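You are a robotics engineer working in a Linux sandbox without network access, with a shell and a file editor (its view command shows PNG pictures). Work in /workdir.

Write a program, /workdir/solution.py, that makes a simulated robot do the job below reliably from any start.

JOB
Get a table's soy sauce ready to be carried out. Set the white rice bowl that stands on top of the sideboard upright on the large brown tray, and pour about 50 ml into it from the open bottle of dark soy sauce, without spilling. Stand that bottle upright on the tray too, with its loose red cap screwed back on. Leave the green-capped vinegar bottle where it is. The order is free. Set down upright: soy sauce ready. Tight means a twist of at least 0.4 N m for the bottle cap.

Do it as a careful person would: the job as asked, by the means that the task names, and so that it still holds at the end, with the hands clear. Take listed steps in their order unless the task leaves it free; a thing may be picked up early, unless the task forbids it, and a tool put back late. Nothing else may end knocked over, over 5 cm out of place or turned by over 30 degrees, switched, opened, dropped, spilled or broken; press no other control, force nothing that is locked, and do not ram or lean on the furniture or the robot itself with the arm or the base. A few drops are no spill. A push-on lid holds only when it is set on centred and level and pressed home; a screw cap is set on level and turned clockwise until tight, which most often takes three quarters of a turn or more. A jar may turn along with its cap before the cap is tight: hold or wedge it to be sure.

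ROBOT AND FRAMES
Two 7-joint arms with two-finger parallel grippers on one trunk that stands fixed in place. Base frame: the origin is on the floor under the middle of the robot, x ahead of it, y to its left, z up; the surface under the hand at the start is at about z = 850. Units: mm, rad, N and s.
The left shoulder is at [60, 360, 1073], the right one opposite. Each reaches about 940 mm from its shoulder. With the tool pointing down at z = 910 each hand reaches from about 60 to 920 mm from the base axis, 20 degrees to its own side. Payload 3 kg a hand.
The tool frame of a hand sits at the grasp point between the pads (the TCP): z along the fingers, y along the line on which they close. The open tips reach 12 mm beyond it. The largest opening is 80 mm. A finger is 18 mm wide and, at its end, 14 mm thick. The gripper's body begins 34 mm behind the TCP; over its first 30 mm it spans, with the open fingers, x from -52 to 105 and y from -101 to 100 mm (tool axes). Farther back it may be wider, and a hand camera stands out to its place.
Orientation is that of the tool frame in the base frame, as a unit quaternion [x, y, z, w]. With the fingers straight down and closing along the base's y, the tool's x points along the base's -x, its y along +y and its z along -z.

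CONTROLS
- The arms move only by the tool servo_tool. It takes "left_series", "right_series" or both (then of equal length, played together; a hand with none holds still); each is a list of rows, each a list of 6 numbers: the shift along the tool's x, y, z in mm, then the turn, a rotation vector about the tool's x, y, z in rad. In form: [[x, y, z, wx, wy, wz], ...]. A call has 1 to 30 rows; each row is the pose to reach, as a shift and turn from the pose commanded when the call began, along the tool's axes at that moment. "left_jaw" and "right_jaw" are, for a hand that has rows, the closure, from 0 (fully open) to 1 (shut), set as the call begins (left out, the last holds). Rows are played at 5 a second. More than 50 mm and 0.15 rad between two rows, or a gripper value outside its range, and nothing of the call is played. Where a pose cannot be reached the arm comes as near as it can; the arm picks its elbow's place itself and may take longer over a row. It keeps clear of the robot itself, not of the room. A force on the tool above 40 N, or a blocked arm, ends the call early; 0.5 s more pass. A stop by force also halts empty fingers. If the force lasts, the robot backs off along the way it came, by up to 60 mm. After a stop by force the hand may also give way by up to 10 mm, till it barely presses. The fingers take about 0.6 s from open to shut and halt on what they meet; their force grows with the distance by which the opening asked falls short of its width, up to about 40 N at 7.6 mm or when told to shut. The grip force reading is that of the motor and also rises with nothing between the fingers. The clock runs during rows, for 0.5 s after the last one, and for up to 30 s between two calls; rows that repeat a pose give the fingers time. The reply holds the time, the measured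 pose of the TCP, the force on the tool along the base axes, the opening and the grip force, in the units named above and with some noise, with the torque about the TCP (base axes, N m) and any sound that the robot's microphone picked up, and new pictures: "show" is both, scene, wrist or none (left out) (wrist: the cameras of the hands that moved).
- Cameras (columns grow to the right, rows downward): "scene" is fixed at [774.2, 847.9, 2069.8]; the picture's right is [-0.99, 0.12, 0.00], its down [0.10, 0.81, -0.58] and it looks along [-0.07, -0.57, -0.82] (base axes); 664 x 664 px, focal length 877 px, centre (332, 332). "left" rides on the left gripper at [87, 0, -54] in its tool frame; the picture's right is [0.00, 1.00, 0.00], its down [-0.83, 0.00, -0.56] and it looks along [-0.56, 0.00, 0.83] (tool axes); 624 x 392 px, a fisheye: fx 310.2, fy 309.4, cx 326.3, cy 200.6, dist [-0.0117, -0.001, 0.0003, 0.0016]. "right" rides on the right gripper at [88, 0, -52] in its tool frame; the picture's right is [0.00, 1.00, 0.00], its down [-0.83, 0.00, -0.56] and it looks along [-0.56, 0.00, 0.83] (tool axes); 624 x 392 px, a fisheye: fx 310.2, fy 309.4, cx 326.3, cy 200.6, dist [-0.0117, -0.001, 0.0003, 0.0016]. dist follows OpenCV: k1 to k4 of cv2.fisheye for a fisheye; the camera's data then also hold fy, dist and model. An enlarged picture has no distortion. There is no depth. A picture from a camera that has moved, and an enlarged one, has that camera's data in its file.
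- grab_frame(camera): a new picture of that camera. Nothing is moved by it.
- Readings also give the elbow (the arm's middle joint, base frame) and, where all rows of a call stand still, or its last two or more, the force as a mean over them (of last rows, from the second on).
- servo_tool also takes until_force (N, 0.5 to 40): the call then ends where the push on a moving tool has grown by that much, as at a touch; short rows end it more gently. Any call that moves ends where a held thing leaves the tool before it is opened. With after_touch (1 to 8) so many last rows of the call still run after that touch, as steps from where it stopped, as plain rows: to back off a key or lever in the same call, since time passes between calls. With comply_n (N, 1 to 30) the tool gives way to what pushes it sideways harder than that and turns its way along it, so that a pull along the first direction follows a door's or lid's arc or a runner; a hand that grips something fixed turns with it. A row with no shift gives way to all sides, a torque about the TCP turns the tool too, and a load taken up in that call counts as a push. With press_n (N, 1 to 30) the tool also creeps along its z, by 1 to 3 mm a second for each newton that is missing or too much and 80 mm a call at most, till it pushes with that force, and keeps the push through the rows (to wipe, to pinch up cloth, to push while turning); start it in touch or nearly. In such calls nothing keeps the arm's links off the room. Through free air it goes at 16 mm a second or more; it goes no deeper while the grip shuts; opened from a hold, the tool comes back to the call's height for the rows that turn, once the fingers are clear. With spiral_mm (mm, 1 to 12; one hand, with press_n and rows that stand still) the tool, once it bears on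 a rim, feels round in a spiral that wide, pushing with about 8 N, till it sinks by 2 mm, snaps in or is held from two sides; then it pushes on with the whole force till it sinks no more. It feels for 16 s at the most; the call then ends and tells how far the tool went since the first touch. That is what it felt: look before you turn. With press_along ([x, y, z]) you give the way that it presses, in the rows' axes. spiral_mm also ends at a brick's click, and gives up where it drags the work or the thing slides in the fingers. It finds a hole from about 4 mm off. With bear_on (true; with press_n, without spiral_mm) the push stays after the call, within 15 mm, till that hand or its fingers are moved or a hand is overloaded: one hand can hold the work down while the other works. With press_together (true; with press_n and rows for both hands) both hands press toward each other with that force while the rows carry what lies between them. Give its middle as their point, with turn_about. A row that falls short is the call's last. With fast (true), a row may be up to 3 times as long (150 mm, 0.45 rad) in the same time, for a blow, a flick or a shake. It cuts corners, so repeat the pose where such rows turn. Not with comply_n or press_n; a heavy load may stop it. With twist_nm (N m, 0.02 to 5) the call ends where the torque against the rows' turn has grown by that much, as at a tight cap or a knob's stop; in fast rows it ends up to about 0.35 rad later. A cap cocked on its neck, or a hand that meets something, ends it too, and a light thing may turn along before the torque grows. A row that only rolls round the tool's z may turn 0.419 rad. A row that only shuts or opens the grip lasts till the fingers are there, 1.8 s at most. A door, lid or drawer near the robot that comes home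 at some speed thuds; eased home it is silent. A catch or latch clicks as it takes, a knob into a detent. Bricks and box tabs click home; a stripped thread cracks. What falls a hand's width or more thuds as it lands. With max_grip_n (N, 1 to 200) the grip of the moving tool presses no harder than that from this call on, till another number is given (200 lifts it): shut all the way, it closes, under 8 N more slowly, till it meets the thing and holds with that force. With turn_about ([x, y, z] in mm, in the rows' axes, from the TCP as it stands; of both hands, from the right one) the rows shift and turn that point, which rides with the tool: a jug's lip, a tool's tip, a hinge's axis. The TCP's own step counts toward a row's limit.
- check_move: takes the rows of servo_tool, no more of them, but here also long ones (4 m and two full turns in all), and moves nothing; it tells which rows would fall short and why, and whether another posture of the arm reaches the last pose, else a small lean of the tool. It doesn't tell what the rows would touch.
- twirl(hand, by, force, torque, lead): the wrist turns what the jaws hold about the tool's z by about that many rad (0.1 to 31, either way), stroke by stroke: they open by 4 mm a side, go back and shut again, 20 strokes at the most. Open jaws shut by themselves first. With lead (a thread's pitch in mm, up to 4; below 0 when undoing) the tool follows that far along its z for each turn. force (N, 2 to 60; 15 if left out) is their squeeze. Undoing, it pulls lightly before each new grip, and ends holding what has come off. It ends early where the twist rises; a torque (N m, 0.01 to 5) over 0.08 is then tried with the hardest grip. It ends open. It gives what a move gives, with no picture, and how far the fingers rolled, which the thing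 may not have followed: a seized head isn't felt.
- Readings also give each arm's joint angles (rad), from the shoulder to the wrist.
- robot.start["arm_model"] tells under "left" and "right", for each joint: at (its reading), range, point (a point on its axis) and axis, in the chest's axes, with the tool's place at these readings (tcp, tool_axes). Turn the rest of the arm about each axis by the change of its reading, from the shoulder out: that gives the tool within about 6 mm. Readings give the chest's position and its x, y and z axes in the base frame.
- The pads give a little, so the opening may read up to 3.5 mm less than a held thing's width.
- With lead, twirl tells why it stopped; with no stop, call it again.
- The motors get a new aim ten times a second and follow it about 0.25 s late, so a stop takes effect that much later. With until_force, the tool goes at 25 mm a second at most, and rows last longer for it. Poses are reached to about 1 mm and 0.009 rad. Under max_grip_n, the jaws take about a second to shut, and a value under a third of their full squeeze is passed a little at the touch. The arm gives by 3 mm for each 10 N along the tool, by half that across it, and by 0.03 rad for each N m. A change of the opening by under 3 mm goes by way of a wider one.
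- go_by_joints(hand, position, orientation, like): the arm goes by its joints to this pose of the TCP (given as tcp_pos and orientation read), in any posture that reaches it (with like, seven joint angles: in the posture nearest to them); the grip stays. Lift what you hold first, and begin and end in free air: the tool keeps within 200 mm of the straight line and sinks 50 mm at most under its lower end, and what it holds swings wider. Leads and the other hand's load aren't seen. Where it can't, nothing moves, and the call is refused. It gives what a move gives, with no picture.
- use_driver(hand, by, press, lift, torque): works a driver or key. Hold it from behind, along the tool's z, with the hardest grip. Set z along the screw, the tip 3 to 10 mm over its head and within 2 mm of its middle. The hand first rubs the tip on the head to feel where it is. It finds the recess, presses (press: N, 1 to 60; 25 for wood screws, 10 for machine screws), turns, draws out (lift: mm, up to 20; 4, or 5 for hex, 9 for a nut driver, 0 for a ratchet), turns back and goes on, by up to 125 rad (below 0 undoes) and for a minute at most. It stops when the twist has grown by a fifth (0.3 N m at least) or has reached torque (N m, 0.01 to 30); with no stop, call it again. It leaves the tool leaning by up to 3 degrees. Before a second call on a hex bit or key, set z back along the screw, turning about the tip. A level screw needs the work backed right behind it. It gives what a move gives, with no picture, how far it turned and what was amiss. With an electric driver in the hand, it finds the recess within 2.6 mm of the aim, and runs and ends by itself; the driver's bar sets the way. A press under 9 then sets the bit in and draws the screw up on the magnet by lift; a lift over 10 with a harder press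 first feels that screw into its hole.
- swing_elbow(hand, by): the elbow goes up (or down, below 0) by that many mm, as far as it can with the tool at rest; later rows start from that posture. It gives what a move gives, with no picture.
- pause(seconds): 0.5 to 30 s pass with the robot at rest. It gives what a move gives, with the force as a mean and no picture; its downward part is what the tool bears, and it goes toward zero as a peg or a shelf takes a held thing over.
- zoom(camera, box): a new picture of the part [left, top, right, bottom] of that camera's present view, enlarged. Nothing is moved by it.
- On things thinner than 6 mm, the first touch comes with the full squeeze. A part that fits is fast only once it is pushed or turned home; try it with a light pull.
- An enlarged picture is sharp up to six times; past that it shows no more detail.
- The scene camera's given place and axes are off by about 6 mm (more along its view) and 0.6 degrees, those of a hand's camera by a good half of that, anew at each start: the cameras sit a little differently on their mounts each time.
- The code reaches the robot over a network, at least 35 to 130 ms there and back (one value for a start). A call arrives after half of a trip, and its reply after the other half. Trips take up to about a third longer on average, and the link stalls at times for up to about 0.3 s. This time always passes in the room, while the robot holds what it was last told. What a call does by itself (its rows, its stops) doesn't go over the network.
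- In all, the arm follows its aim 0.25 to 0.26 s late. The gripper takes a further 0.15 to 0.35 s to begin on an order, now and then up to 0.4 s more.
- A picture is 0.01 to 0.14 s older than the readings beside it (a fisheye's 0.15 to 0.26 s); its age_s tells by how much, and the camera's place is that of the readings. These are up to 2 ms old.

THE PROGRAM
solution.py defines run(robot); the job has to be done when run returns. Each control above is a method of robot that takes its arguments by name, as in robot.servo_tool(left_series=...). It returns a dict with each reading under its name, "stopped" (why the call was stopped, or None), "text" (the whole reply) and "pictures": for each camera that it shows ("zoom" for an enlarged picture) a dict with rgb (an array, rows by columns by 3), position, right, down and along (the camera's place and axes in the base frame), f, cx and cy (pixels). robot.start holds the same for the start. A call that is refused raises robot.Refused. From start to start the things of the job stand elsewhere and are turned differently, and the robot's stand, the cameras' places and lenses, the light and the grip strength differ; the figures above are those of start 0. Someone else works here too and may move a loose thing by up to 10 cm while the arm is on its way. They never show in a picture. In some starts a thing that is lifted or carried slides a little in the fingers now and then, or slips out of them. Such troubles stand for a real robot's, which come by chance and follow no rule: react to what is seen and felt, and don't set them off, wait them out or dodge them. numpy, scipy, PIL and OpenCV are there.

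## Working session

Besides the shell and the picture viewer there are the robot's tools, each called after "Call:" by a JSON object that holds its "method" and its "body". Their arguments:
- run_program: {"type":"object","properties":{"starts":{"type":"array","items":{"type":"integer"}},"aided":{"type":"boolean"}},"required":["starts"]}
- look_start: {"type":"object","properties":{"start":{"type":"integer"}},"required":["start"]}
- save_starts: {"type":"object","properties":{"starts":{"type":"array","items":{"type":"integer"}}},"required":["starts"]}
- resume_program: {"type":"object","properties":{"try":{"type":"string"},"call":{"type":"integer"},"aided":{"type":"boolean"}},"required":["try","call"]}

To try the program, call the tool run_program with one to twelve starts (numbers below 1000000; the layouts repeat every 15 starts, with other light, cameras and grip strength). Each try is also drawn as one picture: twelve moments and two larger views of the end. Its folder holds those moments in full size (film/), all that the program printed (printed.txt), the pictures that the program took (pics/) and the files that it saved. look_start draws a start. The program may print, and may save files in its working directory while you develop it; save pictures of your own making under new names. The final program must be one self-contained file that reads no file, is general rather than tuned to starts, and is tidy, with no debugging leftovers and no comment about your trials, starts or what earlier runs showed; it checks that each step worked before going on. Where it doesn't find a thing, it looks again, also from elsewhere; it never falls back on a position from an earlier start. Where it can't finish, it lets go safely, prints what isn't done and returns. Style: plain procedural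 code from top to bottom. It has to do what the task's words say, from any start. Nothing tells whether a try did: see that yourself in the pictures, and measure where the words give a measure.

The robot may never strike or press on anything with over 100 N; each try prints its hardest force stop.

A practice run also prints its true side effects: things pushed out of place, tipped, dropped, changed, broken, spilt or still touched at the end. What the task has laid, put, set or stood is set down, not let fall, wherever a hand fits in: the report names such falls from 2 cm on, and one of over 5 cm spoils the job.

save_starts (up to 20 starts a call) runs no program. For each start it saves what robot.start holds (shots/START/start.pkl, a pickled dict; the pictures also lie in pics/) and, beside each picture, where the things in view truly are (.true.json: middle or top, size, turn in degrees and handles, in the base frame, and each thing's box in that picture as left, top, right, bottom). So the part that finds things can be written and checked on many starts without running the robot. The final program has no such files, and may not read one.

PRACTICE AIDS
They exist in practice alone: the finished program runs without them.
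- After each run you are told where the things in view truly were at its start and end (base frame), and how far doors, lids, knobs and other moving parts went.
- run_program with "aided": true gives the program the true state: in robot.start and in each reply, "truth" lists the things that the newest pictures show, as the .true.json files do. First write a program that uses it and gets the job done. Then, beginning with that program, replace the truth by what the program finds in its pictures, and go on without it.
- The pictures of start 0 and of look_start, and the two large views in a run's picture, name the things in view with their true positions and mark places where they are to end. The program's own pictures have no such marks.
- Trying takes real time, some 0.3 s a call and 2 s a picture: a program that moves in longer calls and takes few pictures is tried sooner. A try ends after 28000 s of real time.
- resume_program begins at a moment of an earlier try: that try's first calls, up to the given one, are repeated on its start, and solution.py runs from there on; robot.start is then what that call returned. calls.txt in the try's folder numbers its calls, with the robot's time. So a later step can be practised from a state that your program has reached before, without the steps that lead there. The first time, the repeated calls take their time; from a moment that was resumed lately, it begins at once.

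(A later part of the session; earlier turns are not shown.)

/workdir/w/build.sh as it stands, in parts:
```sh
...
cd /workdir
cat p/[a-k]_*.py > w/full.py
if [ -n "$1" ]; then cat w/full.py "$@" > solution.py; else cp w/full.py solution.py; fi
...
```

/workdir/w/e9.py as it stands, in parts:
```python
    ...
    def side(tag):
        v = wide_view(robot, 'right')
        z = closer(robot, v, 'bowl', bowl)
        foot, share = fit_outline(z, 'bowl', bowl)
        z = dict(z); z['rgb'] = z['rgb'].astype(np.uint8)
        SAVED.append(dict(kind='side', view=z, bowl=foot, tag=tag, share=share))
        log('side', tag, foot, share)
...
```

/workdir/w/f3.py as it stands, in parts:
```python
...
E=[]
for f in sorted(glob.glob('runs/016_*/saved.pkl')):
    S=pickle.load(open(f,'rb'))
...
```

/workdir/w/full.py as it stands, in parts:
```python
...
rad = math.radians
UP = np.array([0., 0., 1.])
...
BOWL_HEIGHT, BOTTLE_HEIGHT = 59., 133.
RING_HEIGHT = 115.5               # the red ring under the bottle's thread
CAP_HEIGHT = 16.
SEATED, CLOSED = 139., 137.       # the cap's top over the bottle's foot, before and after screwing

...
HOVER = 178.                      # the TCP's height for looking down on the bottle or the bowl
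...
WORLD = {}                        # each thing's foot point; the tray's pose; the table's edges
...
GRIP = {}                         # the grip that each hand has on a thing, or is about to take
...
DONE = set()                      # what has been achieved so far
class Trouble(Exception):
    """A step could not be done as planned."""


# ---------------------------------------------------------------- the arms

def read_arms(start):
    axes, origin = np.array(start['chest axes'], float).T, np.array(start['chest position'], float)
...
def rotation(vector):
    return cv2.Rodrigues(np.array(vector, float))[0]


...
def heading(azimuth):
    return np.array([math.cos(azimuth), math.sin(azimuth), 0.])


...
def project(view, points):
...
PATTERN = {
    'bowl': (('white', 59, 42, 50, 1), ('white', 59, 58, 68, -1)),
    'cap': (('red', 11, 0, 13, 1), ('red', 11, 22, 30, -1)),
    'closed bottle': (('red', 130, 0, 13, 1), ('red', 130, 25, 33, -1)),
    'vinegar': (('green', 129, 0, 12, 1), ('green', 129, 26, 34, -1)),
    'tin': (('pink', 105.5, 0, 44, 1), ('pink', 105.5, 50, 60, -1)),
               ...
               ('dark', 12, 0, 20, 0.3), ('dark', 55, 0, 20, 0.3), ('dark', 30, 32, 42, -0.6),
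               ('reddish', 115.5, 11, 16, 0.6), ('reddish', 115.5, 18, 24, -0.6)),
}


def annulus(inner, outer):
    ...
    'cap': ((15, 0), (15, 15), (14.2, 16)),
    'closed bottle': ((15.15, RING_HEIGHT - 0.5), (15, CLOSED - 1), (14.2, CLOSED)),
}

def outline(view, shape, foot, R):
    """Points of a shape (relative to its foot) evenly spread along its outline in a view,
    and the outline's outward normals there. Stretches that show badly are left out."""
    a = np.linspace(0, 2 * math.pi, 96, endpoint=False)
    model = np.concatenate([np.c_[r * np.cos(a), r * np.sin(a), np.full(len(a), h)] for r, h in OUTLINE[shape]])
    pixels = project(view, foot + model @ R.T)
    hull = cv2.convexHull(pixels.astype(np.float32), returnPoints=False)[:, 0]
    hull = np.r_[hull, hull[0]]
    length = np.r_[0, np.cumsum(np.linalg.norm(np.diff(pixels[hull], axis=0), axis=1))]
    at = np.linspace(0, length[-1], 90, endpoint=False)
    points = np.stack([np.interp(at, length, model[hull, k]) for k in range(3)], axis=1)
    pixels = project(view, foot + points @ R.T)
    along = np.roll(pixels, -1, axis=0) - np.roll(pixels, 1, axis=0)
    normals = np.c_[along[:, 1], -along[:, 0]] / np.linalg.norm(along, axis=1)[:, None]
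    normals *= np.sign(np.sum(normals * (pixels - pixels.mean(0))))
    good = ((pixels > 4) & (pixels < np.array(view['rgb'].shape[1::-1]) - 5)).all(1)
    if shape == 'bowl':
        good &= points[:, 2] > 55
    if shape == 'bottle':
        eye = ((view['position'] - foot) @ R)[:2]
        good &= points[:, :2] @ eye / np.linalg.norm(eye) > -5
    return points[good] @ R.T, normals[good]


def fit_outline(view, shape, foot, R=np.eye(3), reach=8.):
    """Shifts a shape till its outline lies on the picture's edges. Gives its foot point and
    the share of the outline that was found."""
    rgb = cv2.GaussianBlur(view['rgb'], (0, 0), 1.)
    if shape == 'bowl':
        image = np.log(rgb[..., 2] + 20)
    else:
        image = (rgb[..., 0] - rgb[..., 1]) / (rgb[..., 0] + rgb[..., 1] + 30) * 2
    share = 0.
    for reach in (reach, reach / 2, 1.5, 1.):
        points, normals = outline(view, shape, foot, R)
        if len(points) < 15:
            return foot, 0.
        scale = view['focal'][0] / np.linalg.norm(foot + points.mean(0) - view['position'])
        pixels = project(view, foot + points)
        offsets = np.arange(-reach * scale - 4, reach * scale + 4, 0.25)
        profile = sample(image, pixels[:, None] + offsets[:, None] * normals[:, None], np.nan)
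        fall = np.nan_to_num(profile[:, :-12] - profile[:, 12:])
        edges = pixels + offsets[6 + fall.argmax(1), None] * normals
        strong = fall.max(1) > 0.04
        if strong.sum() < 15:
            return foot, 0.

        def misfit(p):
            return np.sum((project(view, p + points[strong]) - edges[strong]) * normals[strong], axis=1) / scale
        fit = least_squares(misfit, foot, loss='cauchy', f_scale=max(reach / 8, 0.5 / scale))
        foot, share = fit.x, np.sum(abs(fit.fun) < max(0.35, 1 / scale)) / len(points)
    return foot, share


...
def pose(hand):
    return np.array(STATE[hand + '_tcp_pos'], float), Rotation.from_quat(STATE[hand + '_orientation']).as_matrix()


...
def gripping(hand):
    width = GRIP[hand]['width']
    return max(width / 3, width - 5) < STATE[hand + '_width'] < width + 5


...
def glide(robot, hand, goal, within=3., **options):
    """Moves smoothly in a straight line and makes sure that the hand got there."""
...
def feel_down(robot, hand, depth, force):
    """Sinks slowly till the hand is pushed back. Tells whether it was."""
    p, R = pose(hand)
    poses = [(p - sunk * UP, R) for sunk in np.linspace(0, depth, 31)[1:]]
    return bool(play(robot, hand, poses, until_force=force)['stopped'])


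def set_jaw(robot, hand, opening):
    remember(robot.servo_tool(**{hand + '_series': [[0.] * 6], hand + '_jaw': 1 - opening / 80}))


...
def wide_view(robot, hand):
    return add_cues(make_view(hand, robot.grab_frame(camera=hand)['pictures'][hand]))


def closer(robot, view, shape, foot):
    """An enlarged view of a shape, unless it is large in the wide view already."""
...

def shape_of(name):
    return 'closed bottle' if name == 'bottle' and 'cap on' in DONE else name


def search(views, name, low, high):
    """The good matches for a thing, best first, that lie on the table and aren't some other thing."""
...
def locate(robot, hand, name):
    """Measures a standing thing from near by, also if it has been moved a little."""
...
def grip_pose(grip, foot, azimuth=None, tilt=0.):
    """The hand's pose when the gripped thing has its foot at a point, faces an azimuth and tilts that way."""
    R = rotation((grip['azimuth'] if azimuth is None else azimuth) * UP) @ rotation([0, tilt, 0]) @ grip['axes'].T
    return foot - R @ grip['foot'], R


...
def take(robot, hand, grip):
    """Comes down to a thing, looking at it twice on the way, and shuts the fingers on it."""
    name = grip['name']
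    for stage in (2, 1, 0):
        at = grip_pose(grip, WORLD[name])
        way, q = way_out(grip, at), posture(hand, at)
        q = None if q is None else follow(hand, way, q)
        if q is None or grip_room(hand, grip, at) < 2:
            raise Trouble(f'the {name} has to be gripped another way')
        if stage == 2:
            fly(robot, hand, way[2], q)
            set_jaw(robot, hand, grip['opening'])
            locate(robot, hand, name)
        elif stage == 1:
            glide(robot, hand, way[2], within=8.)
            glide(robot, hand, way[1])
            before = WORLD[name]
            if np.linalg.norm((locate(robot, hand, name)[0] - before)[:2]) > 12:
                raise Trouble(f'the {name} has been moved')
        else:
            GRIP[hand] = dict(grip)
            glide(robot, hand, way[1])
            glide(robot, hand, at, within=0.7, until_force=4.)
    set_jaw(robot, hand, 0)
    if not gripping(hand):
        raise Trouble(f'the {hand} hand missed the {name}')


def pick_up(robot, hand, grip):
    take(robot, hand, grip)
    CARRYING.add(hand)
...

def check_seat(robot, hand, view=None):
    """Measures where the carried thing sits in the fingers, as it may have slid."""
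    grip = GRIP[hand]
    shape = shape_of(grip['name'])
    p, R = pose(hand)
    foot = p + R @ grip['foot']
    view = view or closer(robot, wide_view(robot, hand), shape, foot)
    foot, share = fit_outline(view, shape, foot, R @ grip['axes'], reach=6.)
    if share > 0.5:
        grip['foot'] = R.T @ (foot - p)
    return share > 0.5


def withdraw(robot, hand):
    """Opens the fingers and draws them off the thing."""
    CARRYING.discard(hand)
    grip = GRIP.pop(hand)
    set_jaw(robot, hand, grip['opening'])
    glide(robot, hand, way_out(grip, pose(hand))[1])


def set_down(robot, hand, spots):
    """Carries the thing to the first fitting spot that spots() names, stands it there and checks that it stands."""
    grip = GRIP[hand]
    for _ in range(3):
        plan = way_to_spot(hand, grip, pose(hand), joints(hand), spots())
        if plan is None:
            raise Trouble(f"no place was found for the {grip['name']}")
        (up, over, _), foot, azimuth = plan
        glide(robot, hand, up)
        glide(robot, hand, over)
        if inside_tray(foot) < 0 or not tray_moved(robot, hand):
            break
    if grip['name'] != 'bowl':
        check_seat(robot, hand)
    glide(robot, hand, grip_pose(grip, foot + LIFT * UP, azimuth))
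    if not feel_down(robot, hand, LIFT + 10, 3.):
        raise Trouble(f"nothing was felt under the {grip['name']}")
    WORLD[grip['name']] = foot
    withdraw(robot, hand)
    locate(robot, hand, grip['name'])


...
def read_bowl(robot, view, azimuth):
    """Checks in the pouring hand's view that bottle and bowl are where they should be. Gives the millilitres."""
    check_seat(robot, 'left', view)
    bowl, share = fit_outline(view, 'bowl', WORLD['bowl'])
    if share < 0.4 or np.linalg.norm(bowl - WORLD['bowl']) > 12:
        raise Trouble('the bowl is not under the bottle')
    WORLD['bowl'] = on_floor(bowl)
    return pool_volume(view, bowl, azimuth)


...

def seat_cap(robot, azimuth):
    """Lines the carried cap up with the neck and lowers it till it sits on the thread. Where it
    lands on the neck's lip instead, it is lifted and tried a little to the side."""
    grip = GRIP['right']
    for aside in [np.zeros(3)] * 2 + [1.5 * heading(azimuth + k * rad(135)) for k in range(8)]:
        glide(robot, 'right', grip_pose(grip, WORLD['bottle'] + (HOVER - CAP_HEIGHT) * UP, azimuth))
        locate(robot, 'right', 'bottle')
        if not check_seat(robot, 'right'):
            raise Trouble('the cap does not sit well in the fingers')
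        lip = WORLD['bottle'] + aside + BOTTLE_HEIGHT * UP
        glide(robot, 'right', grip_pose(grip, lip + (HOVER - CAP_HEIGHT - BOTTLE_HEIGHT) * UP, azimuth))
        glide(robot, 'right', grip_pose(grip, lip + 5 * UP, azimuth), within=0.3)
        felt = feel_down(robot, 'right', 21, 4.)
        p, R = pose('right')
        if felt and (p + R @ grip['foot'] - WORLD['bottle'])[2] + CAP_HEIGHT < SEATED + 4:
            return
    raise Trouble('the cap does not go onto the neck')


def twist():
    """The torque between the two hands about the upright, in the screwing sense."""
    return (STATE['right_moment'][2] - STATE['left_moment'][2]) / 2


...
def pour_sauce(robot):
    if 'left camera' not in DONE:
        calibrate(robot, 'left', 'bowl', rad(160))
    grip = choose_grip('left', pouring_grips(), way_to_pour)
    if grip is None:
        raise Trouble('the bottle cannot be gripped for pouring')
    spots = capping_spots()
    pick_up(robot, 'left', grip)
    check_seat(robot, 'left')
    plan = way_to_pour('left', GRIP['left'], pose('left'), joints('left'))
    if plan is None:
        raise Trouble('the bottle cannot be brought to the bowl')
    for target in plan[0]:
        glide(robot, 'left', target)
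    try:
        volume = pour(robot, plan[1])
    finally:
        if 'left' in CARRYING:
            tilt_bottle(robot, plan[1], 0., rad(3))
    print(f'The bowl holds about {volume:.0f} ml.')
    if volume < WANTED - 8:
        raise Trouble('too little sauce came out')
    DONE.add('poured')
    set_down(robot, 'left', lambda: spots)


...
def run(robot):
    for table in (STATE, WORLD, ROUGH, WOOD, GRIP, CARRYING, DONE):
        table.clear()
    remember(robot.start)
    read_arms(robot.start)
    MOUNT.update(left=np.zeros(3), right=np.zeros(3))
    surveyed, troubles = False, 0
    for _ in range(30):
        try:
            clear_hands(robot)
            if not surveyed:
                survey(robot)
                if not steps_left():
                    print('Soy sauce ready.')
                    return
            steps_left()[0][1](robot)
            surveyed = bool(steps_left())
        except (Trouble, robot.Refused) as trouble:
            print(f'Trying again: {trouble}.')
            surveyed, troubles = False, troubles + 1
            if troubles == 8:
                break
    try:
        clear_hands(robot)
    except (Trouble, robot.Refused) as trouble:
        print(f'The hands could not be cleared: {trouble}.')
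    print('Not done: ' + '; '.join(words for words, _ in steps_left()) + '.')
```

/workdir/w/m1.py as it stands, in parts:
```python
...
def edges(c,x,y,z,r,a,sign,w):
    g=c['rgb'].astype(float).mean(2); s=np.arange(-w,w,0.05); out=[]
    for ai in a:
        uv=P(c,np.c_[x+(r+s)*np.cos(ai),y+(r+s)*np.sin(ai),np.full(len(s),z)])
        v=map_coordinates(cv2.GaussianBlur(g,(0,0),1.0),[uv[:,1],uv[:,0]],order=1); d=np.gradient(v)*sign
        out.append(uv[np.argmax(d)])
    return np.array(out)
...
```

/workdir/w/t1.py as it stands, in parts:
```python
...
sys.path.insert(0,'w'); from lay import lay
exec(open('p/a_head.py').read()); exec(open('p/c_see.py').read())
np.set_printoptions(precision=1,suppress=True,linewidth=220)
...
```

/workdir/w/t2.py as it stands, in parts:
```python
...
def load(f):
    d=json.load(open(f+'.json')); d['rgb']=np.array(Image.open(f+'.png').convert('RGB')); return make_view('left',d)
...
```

View /workdir/w/v.png

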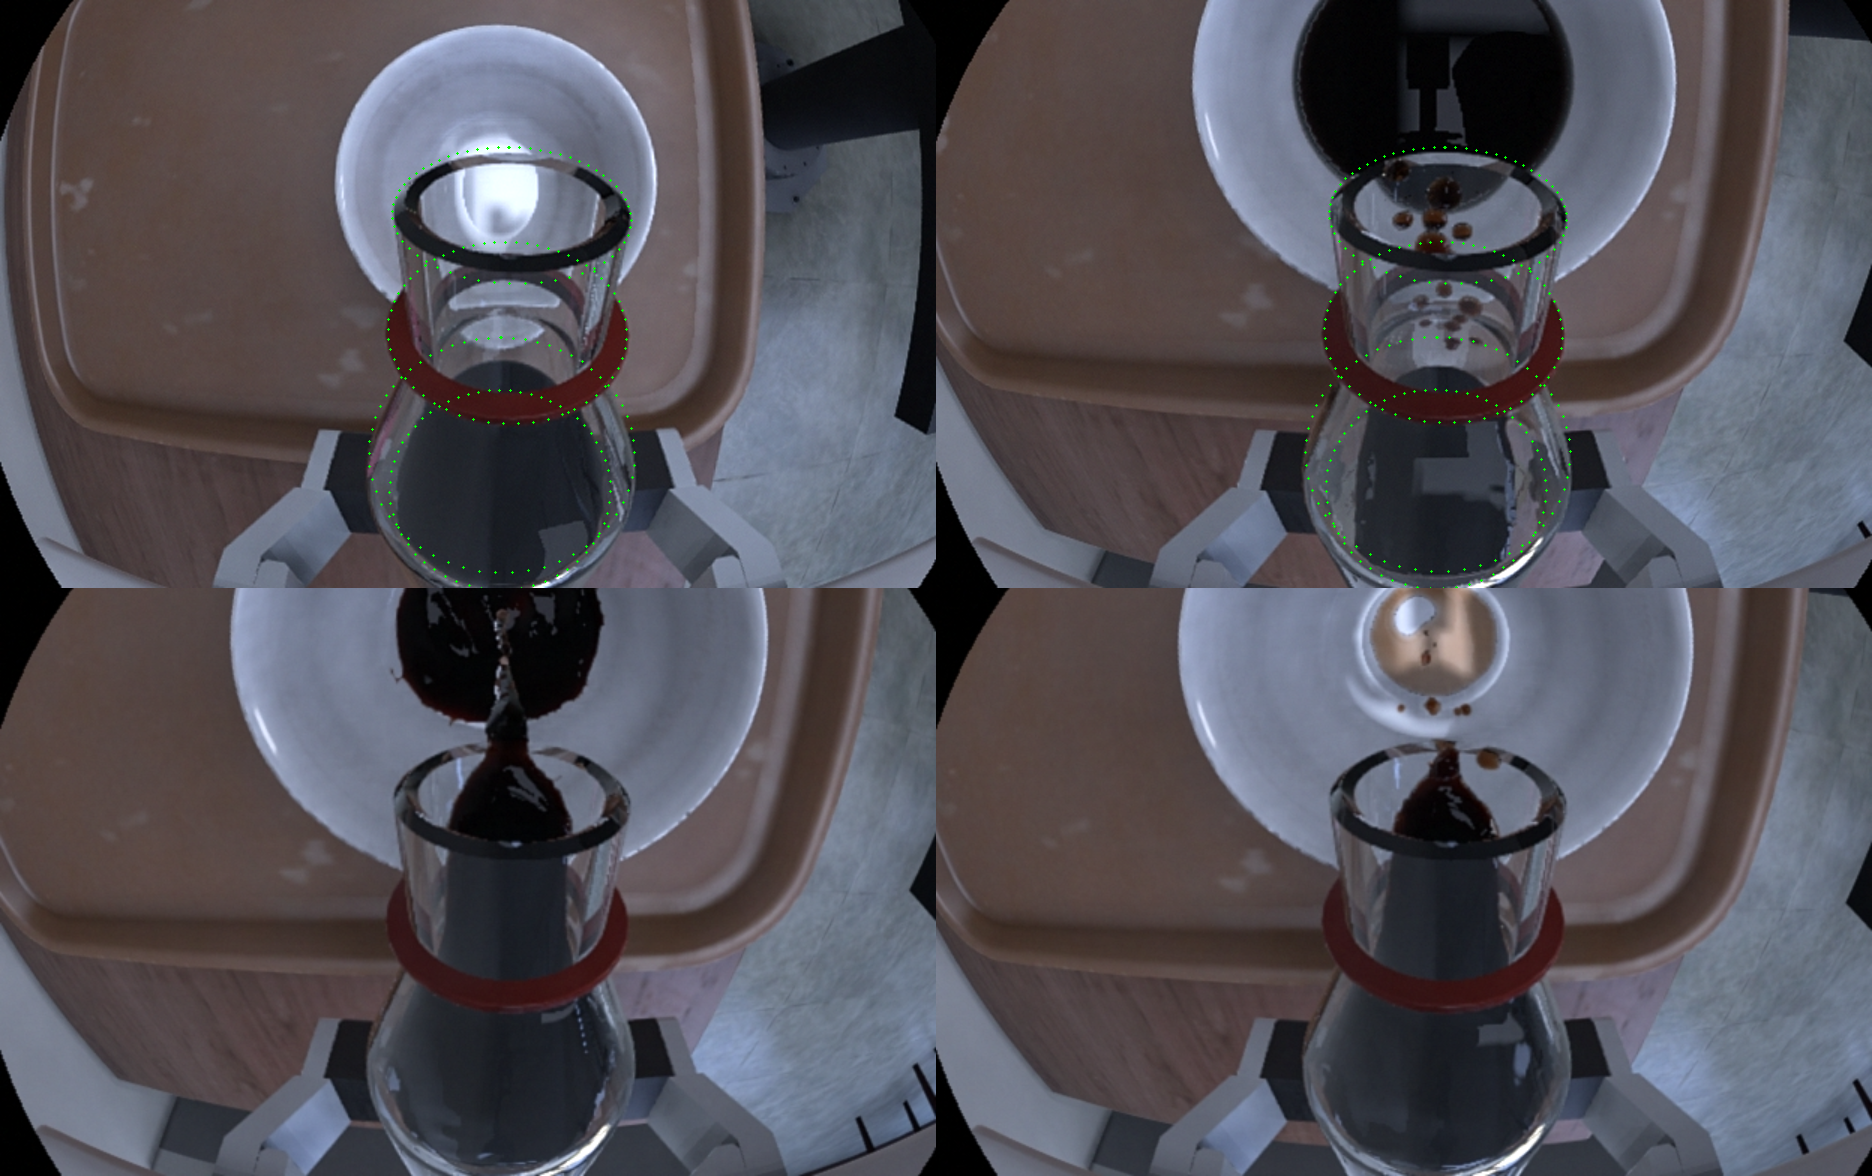

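```bash
cd /workdir && cp -r p p_016 && cat > /tmp/ed1.py <<'E'
import sys; sys.path.insert(0,'w'); from ed import *
sub('p/a_head.py',"SEATED, CLOSED = 139., 137. ","SEATED, CLOSED = 139., 136.3")
sub('p/a_head.py','''    """A step could not be done as planned."""
''','''    """A step could not be done as planned."""


class Rethink(Trouble):
    """A closer look has spoilt the plan; what is known of the table still holds."""
''')
# outlines
sub('p/d_fit.py',"""    'closed bottle': ((15.15, RING_HEIGHT - 0.5), (15, CLOSED - 1), (14.2, CLOSED)),
}""","""    'cap rim': ((15, 0), (15, 1)),
    'capped bottle': ((15.15, RING_HEIGHT - 0.5), (15, SEATED - 1), (14.2, SEATED)),
    'closed bottle': ((15.15, RING_HEIGHT - 0.5), (15, CLOSED - 1), (14.2, CLOSED)),
}""")
sub('p/d_fit.py',"""    if shape == 'bottle':
        eye = ((view['position'] - foot) @ R)[:2]
        good &= points[:, :2] @ eye / np.linalg.norm(eye) > -5
""","""    if shape in ('bottle', 'cap rim'):
        eye = ((view['position'] - foot) @ R)[:2]
        good &= points[:, :2] @ eye / np.linalg.norm(eye) > (-5 if shape == 'bottle' else 5)
""")
sub('p/d_fit.py','''def fit_outline(view, shape, foot, R=np.eye(3), reach=8.):
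    """Shifts a shape till its outline lies on the picture's edges. Gives its foot point and
    the share of the outline that was found."""''','''def fit_outline(view, shape, foot, R=np.eye(3), reach=8., ways=np.eye(3)):
    """Shifts a shape along some ways till its outline lies on the picture's edges. Gives its
    foot point and the share of the outline that was found."""''')
sub('p/d_fit.py',"""        def misfit(p):
            return np.sum((project(view, p + points[strong]) - edges[strong]) * normals[strong], axis=1) / scale
        fit = least_squares(misfit, foot, loss='cauchy', f_scale=max(reach / 8, 0.5 / scale))
        foot, share = fit.x, np.sum(abs(fit.fun) < max(0.35, 1 / scale)) / len(points)
""","""        def misfit(shift):
            return np.sum((project(view, foot + shift @ ways + points) - edges) * normals, axis=1)[strong] / scale
        fit = least_squares(misfit, np.zeros(len(ways)), loss='cauchy', f_scale=max(reach / 8, 0.5 / scale))
        foot, share = foot + fit.x @ ways, np.sum(abs(fit.fun) < max(0.35, 1 / scale)) / len(points)
""")
sub('p/g_look.py',"""def shape_of(name):
    return 'closed bottle' if name == 'bottle' and 'cap on' in DONE else name
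""","""def shape_of(name):
    if name != 'bottle' or 'cap on' not in DONE:
        return name
    return 'closed bottle' if 'tight' in DONE else 'capped bottle'
""")
sub('p/c_see.py',"""               ('reddish', 115.5, 11, 16, 0.6), ('reddish', 115.5, 18, 24, -0.6)),
}
""","""               ('reddish', 115.5, 11, 16, 0.6), ('reddish', 115.5, 18, 24, -0.6)),
}
PATTERN['capped bottle'] = PATTERN['closed bottle']
""")
# taking
sub('p/h_grip.py',"raise Trouble(f'the {name} has to be gripped another way')","raise Rethink(f'the {name} has to be gripped another way')")
sub('p/h_grip.py',"""            GRIP[hand] = dict(grip)
            glide(robot, hand, way[1])
            glide(robot, hand, at, within=0.7, until_force=4.)
    set_jaw(robot, hand, 0)
    if not gripping(hand):
        raise Trouble(f'the {hand} hand missed the {name}')
""","""            GRIP[hand] = dict(grip)
            glide(robot, hand, way[1])
            glide(robot, hand, at, within=1., until_force=4.)
    set_jaw(robot, hand, 0)
    if not gripping(hand):
        raise Trouble(f'the {hand} hand missed the {name}')
    # The fingers centre the thing between them; across them it stays where it stood.
    p, R = pose(hand)
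    GRIP[hand]['foot'] = np.where([True, False, True], R.T @ (WORLD[name] - p), grip['foot'])
""")
cut('p/h_grip.py','def check_seat(','def withdraw(','''def check_bottle(robot, view=None):
    """Measures how the open bottle sits in the left hand. It can slide along its own axis and
    turn between the pads, so its axis is taken to run through the pads and its red ring."""
    grip = GRIP['left']
    p, R = pose('left')
    foot, axes = p + R @ grip['foot'], R @ grip['axes']
    view = view or closer(robot, wide_view(robot, 'left'), 'bottle', foot)
    for _ in range(2):
        seen, share = fit_outline(view, 'bottle', foot, axes)
        if share < 0.5:
            raise Trouble('the bottle does not sit well in the fingers')
        ring = seen + RING_HEIGHT * axes[:, 2]
        pivot = foot + (p - foot) @ axes[:, 2] * axes[:, 2]
        ahead, _, up = (ring - pivot) @ axes
        axes = axes @ rotation([0, math.atan2(ahead, up), 0])
        foot = ring - RING_HEIGHT * axes[:, 2]
    grip['foot'], grip['axes'] = R.T @ (foot - p), R.T @ axes


''')
sub('p/h_grip.py',"""    grip = GRIP[hand]
    for _ in range(3):
        plan = way_to_spot""","""    grip = GRIP[hand]
    for _ in range(3):
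        plan = way_to_spot""")
sub('p/h_grip.py',"""    if grip['name'] != 'bowl':
        check_seat(robot, hand)
""","""    if shape_of(grip['name']) == 'bottle':
        check_bottle(robot)
""")
sub('p/i_pour.py',"check_seat(robot, 'left', view)","check_bottle(robot, view)")
sub('p/k_job.py',"check_seat(robot, 'left')","check_bottle(robot)")
cut('p/j_cap.py','def seat_cap(','def twist(','''def check_cap(robot):
    """Measures how far the cap has slid down in the right hand's fingers."""
    grip = GRIP['right']
    p, R = pose('right')
    foot = p + R @ grip['foot']
    foot, share = fit_outline(closer(robot, wide_view(robot, 'right'), 'cap', foot), 'cap rim', foot, ways=UP[None])
    if share < 0.6:
        raise Trouble('the cap does not sit well in the fingers')
    grip['foot'] = R.T @ (foot - p)


def seat_cap(robot, azimuth):
    """Lines the carried cap up with the neck and lowers it till it sits on the thread. Where it
    lands on the neck's lip instead, it is lifted and tried again, farther and farther to the side."""
    grip = GRIP['right']
    for k in range(24):
        if k % 6 == 0:
            glide(robot, 'right', grip_pose(grip, WORLD['bottle'] + (HOVER - CAP_HEIGHT) * UP, azimuth))
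            locate(robot, 'right', 'bottle')
            check_cap(robot)
            glide(robot, 'right', grip_pose(grip, WORLD['bottle'] + (HOVER - CAP_HEIGHT) * UP, azimuth))
        aside = 0.4 * math.sqrt(k) * heading(k * rad(137.5))
        glide(robot, 'right', grip_pose(grip, WORLD['bottle'] + aside + (BOTTLE_HEIGHT + 5) * UP, azimuth), within=0.8)
        felt = feel_down(robot, 'right', 21, 4.)
        p, R = pose('right')
        if felt and (p + R @ grip['foot'] - WORLD['bottle'])[2] + CAP_HEIGHT < SEATED + 4:
            return
    raise Trouble('the cap does not go onto the neck')


''')
sub('p/k_job.py',"surveyed, troubles = False, troubles + 1","surveyed, troubles = surveyed and isinstance(trouble, Rethink), troubles + 1")
E
python3 /tmp/ed1.py && w/build.sh && cat > w/f5.py <<'E'
import pickle,sys,glob
exec(open('w/full.py').read())
np.set_printoptions(precision=1,suppress=True,linewidth=200)
for f in sorted(glob.glob('runs/016_*/saved.pkl')):
    S=pickle.load(open(f,'rb'))
    for i,e in enumerate(S):
        if e.get('kind')=='fit' and e['shape']=='cap' and e['R'] is not None:
            v=e['view']; v['rgb']=v['rgb'].astype(np.float32); p,R=e['pose']
            foot=p+R@[0,0,16.]
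            out=[fit_outline(v,'cap rim',foot+d*UP,ways=UP[None]) for d in (0,4,-4)]
            print(f[14:-10],i,[(round(float((o[0]-foot)[2]),2),round(float(o[1]),2)) for o in out],np.subtract(e['truth']['cap']['centre'],foot+8*UP))
E
python3 w/f5.py
```

```text
1313 solution.py
1 48 [(1.59, 0.97), (1.59, 0.97), (1.59, 0.97)] [-0.4  0.5  1. ]
11 44 [(-3.72, 0.93), (-3.72, 0.9), (-3.72, 0.93)] [ 0.2  0.1 -4.3]
11 49 [(-0.37, 0.74), (-0.37, 0.74), (-0.37, 0.74)] [-0.2 -0.3 -1.2]
11 51 [(0.21, 0.58), (0.21, 0.58), (0.21, 0.58)] [ 0.1 -0.1 -0.7]
11 53 [(-0.42, 0.87), (-0.42, 0.87), (-0.42, 0.87)] [-0.2  0.4 -1. ]
11 55 [(0.88, 0.84), (0.88, 0.84), (0.88, 0.84)] [-0.5  0.5 -0.7]
11 57 [(0.14, 0.95), (0.14, 0.95), (0.14, 0.95)] [-0.1  0.6 -1. ]
11 59 [(1.05, 1.0), (1.05, 1.0), (1.05, 1.0)] [-0.1 -0.1 -0.3]
11 61 [(-0.1, 0.89), (-0.09, 0.89), (-0.09, 0.89)] [ 0.2 -0.1 -0.8]
11 63 [(0.82, 0.79), (0.83, 0.79), (0.83, 0.79)] [-0.2 -0.2 -0.5]
11 65 [(-0.59, 0.89), (-0.59, 0.89), (-0.6, 0.89)] [ 0.2 -0.3 -0.7]
20 45 [(1.96, 0.58), (1.98, 0.58), (1.95, 0.58)] [0.4 0.7 0.2]
23 45 [(2.67, 0.74), (2.67, 0.74), (2.67, 0.74)] [0.2 1.3 1.1]
9 47 [(-4.41, 0.93), (4.65, 0.12), (-4.41, 0.93)] [-0.3 -2.  -3.8]
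9 52 [(0.44, 0.61), (0.45, 0.61), (0.44, 0.61)] [-0.1 -0.4  1.1]
```

```bash
cd /workdir && cat > w/f6.py <<'E'
import pickle,sys,glob
exec(open('w/full.py').read())
np.set_printoptions(precision=1,suppress=True,linewidth=250)
for f in sorted(glob.glob('runs/01[456]_*/saved.pkl')):
    S=pickle.load(open(f,'rb'))
    P=[e for e in S if 'tilt' in e]
    if not P: continue
    rings=[]
    for e in P:
        v=e['view']; v['rgb']=v['rgb'].astype(np.float32); p,R=e['pose']; g=e['grip']
        seen,share=fit_outline(v,'bottle',p+R@g['foot'],R@g['axes'])
        rings.append(g['axes'].T@(R.T@(seen-p))+115.5*UP)
    rings=np.array(rings); print(f[5:-10],rings[0]); print('   ahead',rings[:,0]-rings[0,0]); print('   up   ',rings[:,2]-rings[0,2]); print('   tilt ',np.array([round(e['tilt']) for e in P]))
E
python3 w/f6.py; grep -h "seat left" runs/01[456]*/printed.txt | cut -c1-150
```

```text
014_start10 [ 1.6 -1.2 48.6]
   ahead [0.  0.3 0.1 0.2 0.  0.  0.3 0.5 0.3 0.1 0.2 0.5 0.5 0.3 0.6 0.5 0.6 0.2 0.2 0.5 0.4 0.5 0.5 0.3 0.4 0.6 0.5 0.6 0.3]
   up    [ 0.   0.   0.1 -0.2  0.1  0.2  0.  -0.3  0.   0.1 -0.1 -0.1  0.1  0.5  0.2  0.   0.4  0.2  0.1  0.1  0.1  0.   0.2  0.3  0.3  0.  -0.   0.2  0. ]
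   tilt  [54 66 68 70 72 74 76 78 80 82 84 86 87 87 87 88 88 88 90 89 90 90 91 92 92 91 92 93 77]
014_start7 [ 1.8 -2.2 48.8]
   ahead [0.  0.  0.4 0.5 0.3 0.2 0.2 0.  0.  0.4 0.5 0.4 0.3 0.4 0.1 0.3 0.3 0.2 0.5 0.7 0.4 0.4 0.5 0.5 0.5 0.6 0.5]
   up    [ 0.   0.1 -0.   0.2  0.1  0.1  0.4  0.2  0.  -0.   0.2  0.5  0.2  0.1  0.   0.3  0.3  0.6  0.4  0.3  0.1 -0.1  0.4  0.  -0.2  0.4 -0. ]
   tilt  [54 66 68 70 72 74 76 78 80 82 84 86 86 86 87 87 88 88 88 89 90 90 91 91 91 92 77]
015_start4 [ 2.4 -1.3 48. ]
   ahead [ 0.   0.2  0.2 -0.3  0.1  0.3  0.   0.2  0.2  0.1 -0.   0.  -0.1  0.2 -0.   0.1 -0.   0.   0.   0.3  0.4 -0.2 -0.1 -0.1 -0.2  0.4  0.4 -0.4 -0.1 -0.3 -0.3  0.4  0.2 -0.2 -0.3 -0.1 -0.1]
   up    [ 0.  -0.1 -0.1 -0.1 -0.  -0.3  0.1 -0.2 -0.1 -0.5 -0.5 -0.3 -0.3  0.  -0.   0.  -0.2 -0.2 -0.2  0.1 -0.3 -0.1 -0.3 -0.2 -0.1  0.   0.  -0.1 -0.5 -0.3 -0.3  0.3 -0.  -0.3 -0.2  0.1 -0.4]
   tilt  [ 54  85  85  76  76  76  76  87  87  76  76  76  76  89  89  76  76  76  76  91  92  76  76  76  76  94  94  76  76  76  76 104 104  76  76  76  76]
015_start7 [ 0.9 -2.3 49.1]
   ahead [ 0.  -0.4 -0.3 -0.5 -0.4 -0.3 -0.4 -0.8 -0.6 -0.7 -0.9 -0.8 -0.7 -0.7 -0.6 -0.9 -0.9 -0.9 -0.9 -0.5 -1.  -1.  -0.8 -0.8 -0.9 -0.9 -0.7 -1.  -1.1 -1.3 -1.1 -0.9 -0.6 -0.7 -0.9 -1.  -0.7]
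   up    [ 0.  -0.1 -0.3 -0.3  0.2  0.3 -0.   0.1 -0.3  0.1 -0.2  0.1 -0.3  0.  -0.1  0.   0.1  0.1  0.  -0.2 -0.1 -0.5 -0.3  0.  -0.  -0.1 -0.2  0.  -0.4 -0.3 -0.2  0.1  0.1 -0.1 -0.2 -0.6 -0.6]
   tilt  [ 54  84  85  76  76  76  76  87  87  76  76  76  76  90  90  76  76  76  76  91  92  76  76  76  76  94  94  76  76  76  76 104 104  76  76  76  76]
016_start1 [ 0.6  1.6 48.6]
   ahead [ 0.  -0.1 -0.1  0.  -0.1 -0.2 -0.3 -0.5  0.  -0.3 -0.2 -0.2 -0.2  0.1 -0.2]
   up    [0.  0.3 0.5 0.5 0.7 0.5 0.6 0.7 0.7 0.6 0.6 0.6 0.6 0.7 0.5]
   tilt  [54 72 75 77 80 83 85 71 71 89 75 75 91 77 77]
016_start11 [ 1.1 -0.7 48.8]
   ahead [ 0.  -0.4 -0.4 -0.4 -0.5 -0.5 -0.4 -0.4 -0.3 -0.5 -0.6 -0.4 -0.9 -3.6 -3.7]
   up    [0.  0.1 0.6 0.3 0.4 0.7 0.4 0.5 0.  0.6 0.5 0.4 0.8 0.2 0.1]
   tilt  [54 72 75 78 80 83 85 71 71 89 75 76 91 78 77]
016_start20 [ 4.3 -2.6 46.2]
   ahead [ 0.  -0.2 -0.1 -0.1 -0.3 -0.1 -0.4 -0.  -0.5 -0.2 -0.2 -0.4 -0.7 -0.2 -0. ]
   up    [ 0.  -0.2  0.2  0.3  0.3  0.3  0.5  0.1  0.   0.3  0.1  0.1  0.5  0.1  0. ]
   tilt  [54 73 75 77 80 83 85 71 71 89 75 75 91 77 77]
016_start23 [ 0.1 -1.9 49.2]
   ahead [ 0.   0.   0.2 -0.4 -0.1 -0.  -0.3 -0.1 -0.2  0.   0.1 -0.4 -0.2  0.1 -0.2]
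   up    [ 0.   0.2  0.2 -0.   0.4  0.6  0.5  0.4  0.4  0.5  0.3  0.3  0.7  0.1  0.2]
   tilt  [54 73 75 78 80 83 85 71 71 89 75 75 91 77 77]
016_start3 [ 5.9  0.8 48.4]
   ahead [0.  0.3 0.6 0.5 0.3 0.6 0.3 0.2 0.6 0.6 0.3 0.3 0.3]
   up    [ 0.  -0.3 -0.1  0.1  0.2 -0.3  0.1  0.2  0.2  0.1  0.1  0.1  0. ]
   tilt  [54 72 75 77 80 66 66 84 70 70 86 72 72]
016_start9 [ 3.2 -1.9 45.8]
   ahead [ 0.  -0.2 -0.1 -0.1 -0.6 -0.4 -0.4 -0.2 -0.2 -0.2 -0.  -0.5 -0.3 -0.4 -0.3]
   up    [ 0.  -0.5 -0.1 -0.2 -0.1  0.1 -0.3 -0.3 -0.6 -0.4 -0.2 -0.2  0.1 -0.1 -0.1]
   tilt  [54 72 75 77 80 83 85 71 71 89 76 75 91 78 77]
[26 t43 r118] seat left bowl True share 0.52 shift [-1.8 -0.6  7. ] foot [ 664.2  400.8 1011.8] err [1.2 2.8] tilt 3 w 2.8
[58 t88 r226] seat left bottle True share 0.97 shift [-0.7  1.2 -1.3] foot [487.5  30.1 873.9] err [-1.5  2.1] tilt 0 w 48.7
[62 t99 r246] seat left bottle True share 0.97 shift [-0.3 -0.   1.2] foot [658.2 518.  941.4] err [-0.8 55. ] tilt 53 w 48.2
[94 t152 r609] seat left bottle True share 0.97 shift [-2.  -0.7  2.5] foot [514.2   7.5 940. ] err [ 0.2 -2.5] tilt 3 w 47.9
[214 t316 r1005] seat left bottle True share 0.91 shift [-0.5  0.3  2.4] foot [672.9 250.7 896. ] err [1.9 2.7] tilt 1 w 28.6
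[26 t44 r115] seat left bowl True share 0.84 shift [  9.3  18.5 -11.2] foot [647.8 420.3 906.7] err [-10.2  18.3] tilt 3 w 4.9
[59 t85 r221] seat left bottle True share 0.95 shift [-0.2  2.4 -0.9] foot [697.9 -34.5 875.4] err [-2.1  0.5] tilt 1 w 49.7
[63 t97 r241] seat left bottle True share 0.93 shift [-0.5 -0.2  0.8] foot [665.  507.1 941.9] err [-2.  53.1] tilt 54 w 49.7
[93 t148 r581] seat left bottle True share 0.93 shift [ 0.5 -0.5 -1.7] foot [526.7 -18.4 944.1] err [-1.3 -0.4] tilt 1 w 49.5
[214 t322 r954] seat left bottle True share 0.87 shift [-0.3  2.   1.1] foot [686.5 232.6 897.1] err [-0.5  3.6] tilt 1 w 28.6
[27 t45 r87] seat left bowl True share 0.58 shift [-9.3  4.8  2.2] foot [687.8 374.6 898.3] err [8.8 2.6] tilt 3 w 4.2
[58 t87 r181] seat left bottle True share 0.93 shift [-0.9  0.7 -0.5] foot [817.2 -16.7 874.5] err [-0.8  1.3] tilt 0 w 48.2
[63 t101 r224] seat left bottle True share 0.97 shift [-0.4  0.6  1.2] foot [669.7 492.5 941.4] err [-1.3 54.5] tilt 54 w 48.2
[27 t48 r88] seat left bowl True share 0.82 shift [  9.4  18.3 -11.1] foot [649.7 421.4 905.8] err [-10.3  18.4] tilt 3 w 4.6
[61 t90 r189] seat left bottle True share 0.93 shift [-0.1  2.5 -1.2] foot [698.5 -34.3 875. ] err [-2.5  0.7] tilt 0 w 49.5
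[83 t124 r211] seat left bottle True share 0.98 shift [-1.  -1.3 -0.9] foot [ 735.5 -138.1  875.1] err [ 1.5 -0.1] tilt 0 w 48.5
[108 t194 r533] seat left bottle True share 0.95 shift [-0.4  0.4  0.4] foot [ 557.7 -280.8  945.1] err [ 0.7 -0.8] tilt 1 w 48.2
[240 t380 r911] seat left bottle True share 0.72 shift [ 0.2 -0.1  0.6] foot [656.6 120.2 900.2] err [ 4.6 -0.8] tilt 0 w 28.9
[60 t95 r158] seat left bottle True share 0.98 shift [-1.2  1.4 -0.7] foot [541.4 120.5 875.3] err [-1.6 -0.5] tilt 1 w 49.8
[82 t152 r415] seat left bottle True share 0.93 shift [-1.2 -0.6 -2.6] foot [788.5 532.4 932.1] err [-0.5 64.4] tilt 75 w 49.0
[87 t166 r445] seat left bottle True share 0.95 shift [-0.2  0.5  1.4] foot [555.7 -82.1 941.8] err [-1.3  0.9] tilt 3 w 48.9
[320 t471 r1112] seat left bottle True share 0.91 shift [-1.  -0.4  1.5] foot [749.3 220.6 896.8] err [2.3 1.6] tilt 1 w 28.9
[61 t91 r169] seat left bottle True share 0.88 shift [-1.1  2.7  0. ] foot [746.5 143.1 873.7] err [-2.5 -1.9] tilt 0 w 48.7
[65 t103 r190] seat left bottle True share 0.90 shift [ 1.1 -0.1  1.3] foot [661.  515.3 940.8] err [-3.  53.3] tilt 54 w 48.7
[86 t158 r456] seat left bottle True share 0.90 shift [-1.  -0.1  0.1] foot [534.4 -98.4 939.5] err [-2.6 -0.4] tilt 1 w 48.6
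[218 t350 r874] seat left bottle True share 0.91 shift [-0.8 -0.1  1.6] foot [611.4 291.4 899.1] err [1.4 1.4] tilt 1 w 28.4
[60 t90 r167] seat left bottle True share 0.97 shift [-0.7  1.9 -1.5] foot [ 590.2 -117.1  875.4] err [-2.8 -1.1] tilt 0 w 48.3
[86 t159 r466] seat left bottle True share 0.98 shift [-0.3  0.2 -0.3] foot [605.6 -78.  940.4] err [-1.4 -1. ] tilt 0 w 48.1
[220 t356 r902] seat left bottle True share 0.72 shift [-0.1  0.3  3. ] foot [685.4 240.4 896.6] err [1.4 1.4] tilt 0 w 28.7
[56 t92 r172] seat left bottle True share 0.98 shift [ 0.2 -1.1 -1.4] foot [648.1  11.4 874. ] err [1.1 0.4] tilt 0 w 49.1
[60 t104 r198] seat left bottle True share 1.00 shift [-0.5  0.3  5.4] foot [677.3 382.3 935.9] err [ 0.3 50.3] tilt 59 w 48.5
[79 t154 r441] seat left bottle True share 0.88 shift [ 1.3 -0.3  2.3] foot [ 607.8 -162.7  944.1] err [ 1.8 -7.7] tilt 8 w 48.2
[80 t130 r226] seat left bottle True share 0.91 shift [-1.5  1.8 -1.1] foot [686.4 -32.  875.1] err [-2.6 -0. ] tilt 0 w 49.4
[84 t143 r252] seat left bottle True share 0.90 shift [0.8 0.2 1.6] foot [673.7 395.  939.6] err [-2.3 54. ] tilt 53 w 49.7
[105 t197 r532] seat left bottle True share 0.90 shift [ 0.   0.3 -0.4] foot [ 556.  -119.5  943.4] err [-2.   0.5] tilt 0 w 49.5
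[261 t419 r986] seat left bottle True share 0.72 shift [-2.2  0.1  2.9] foot [648.  163.3 896.5] err [2.  2.3] tilt 0 w 28.5
```

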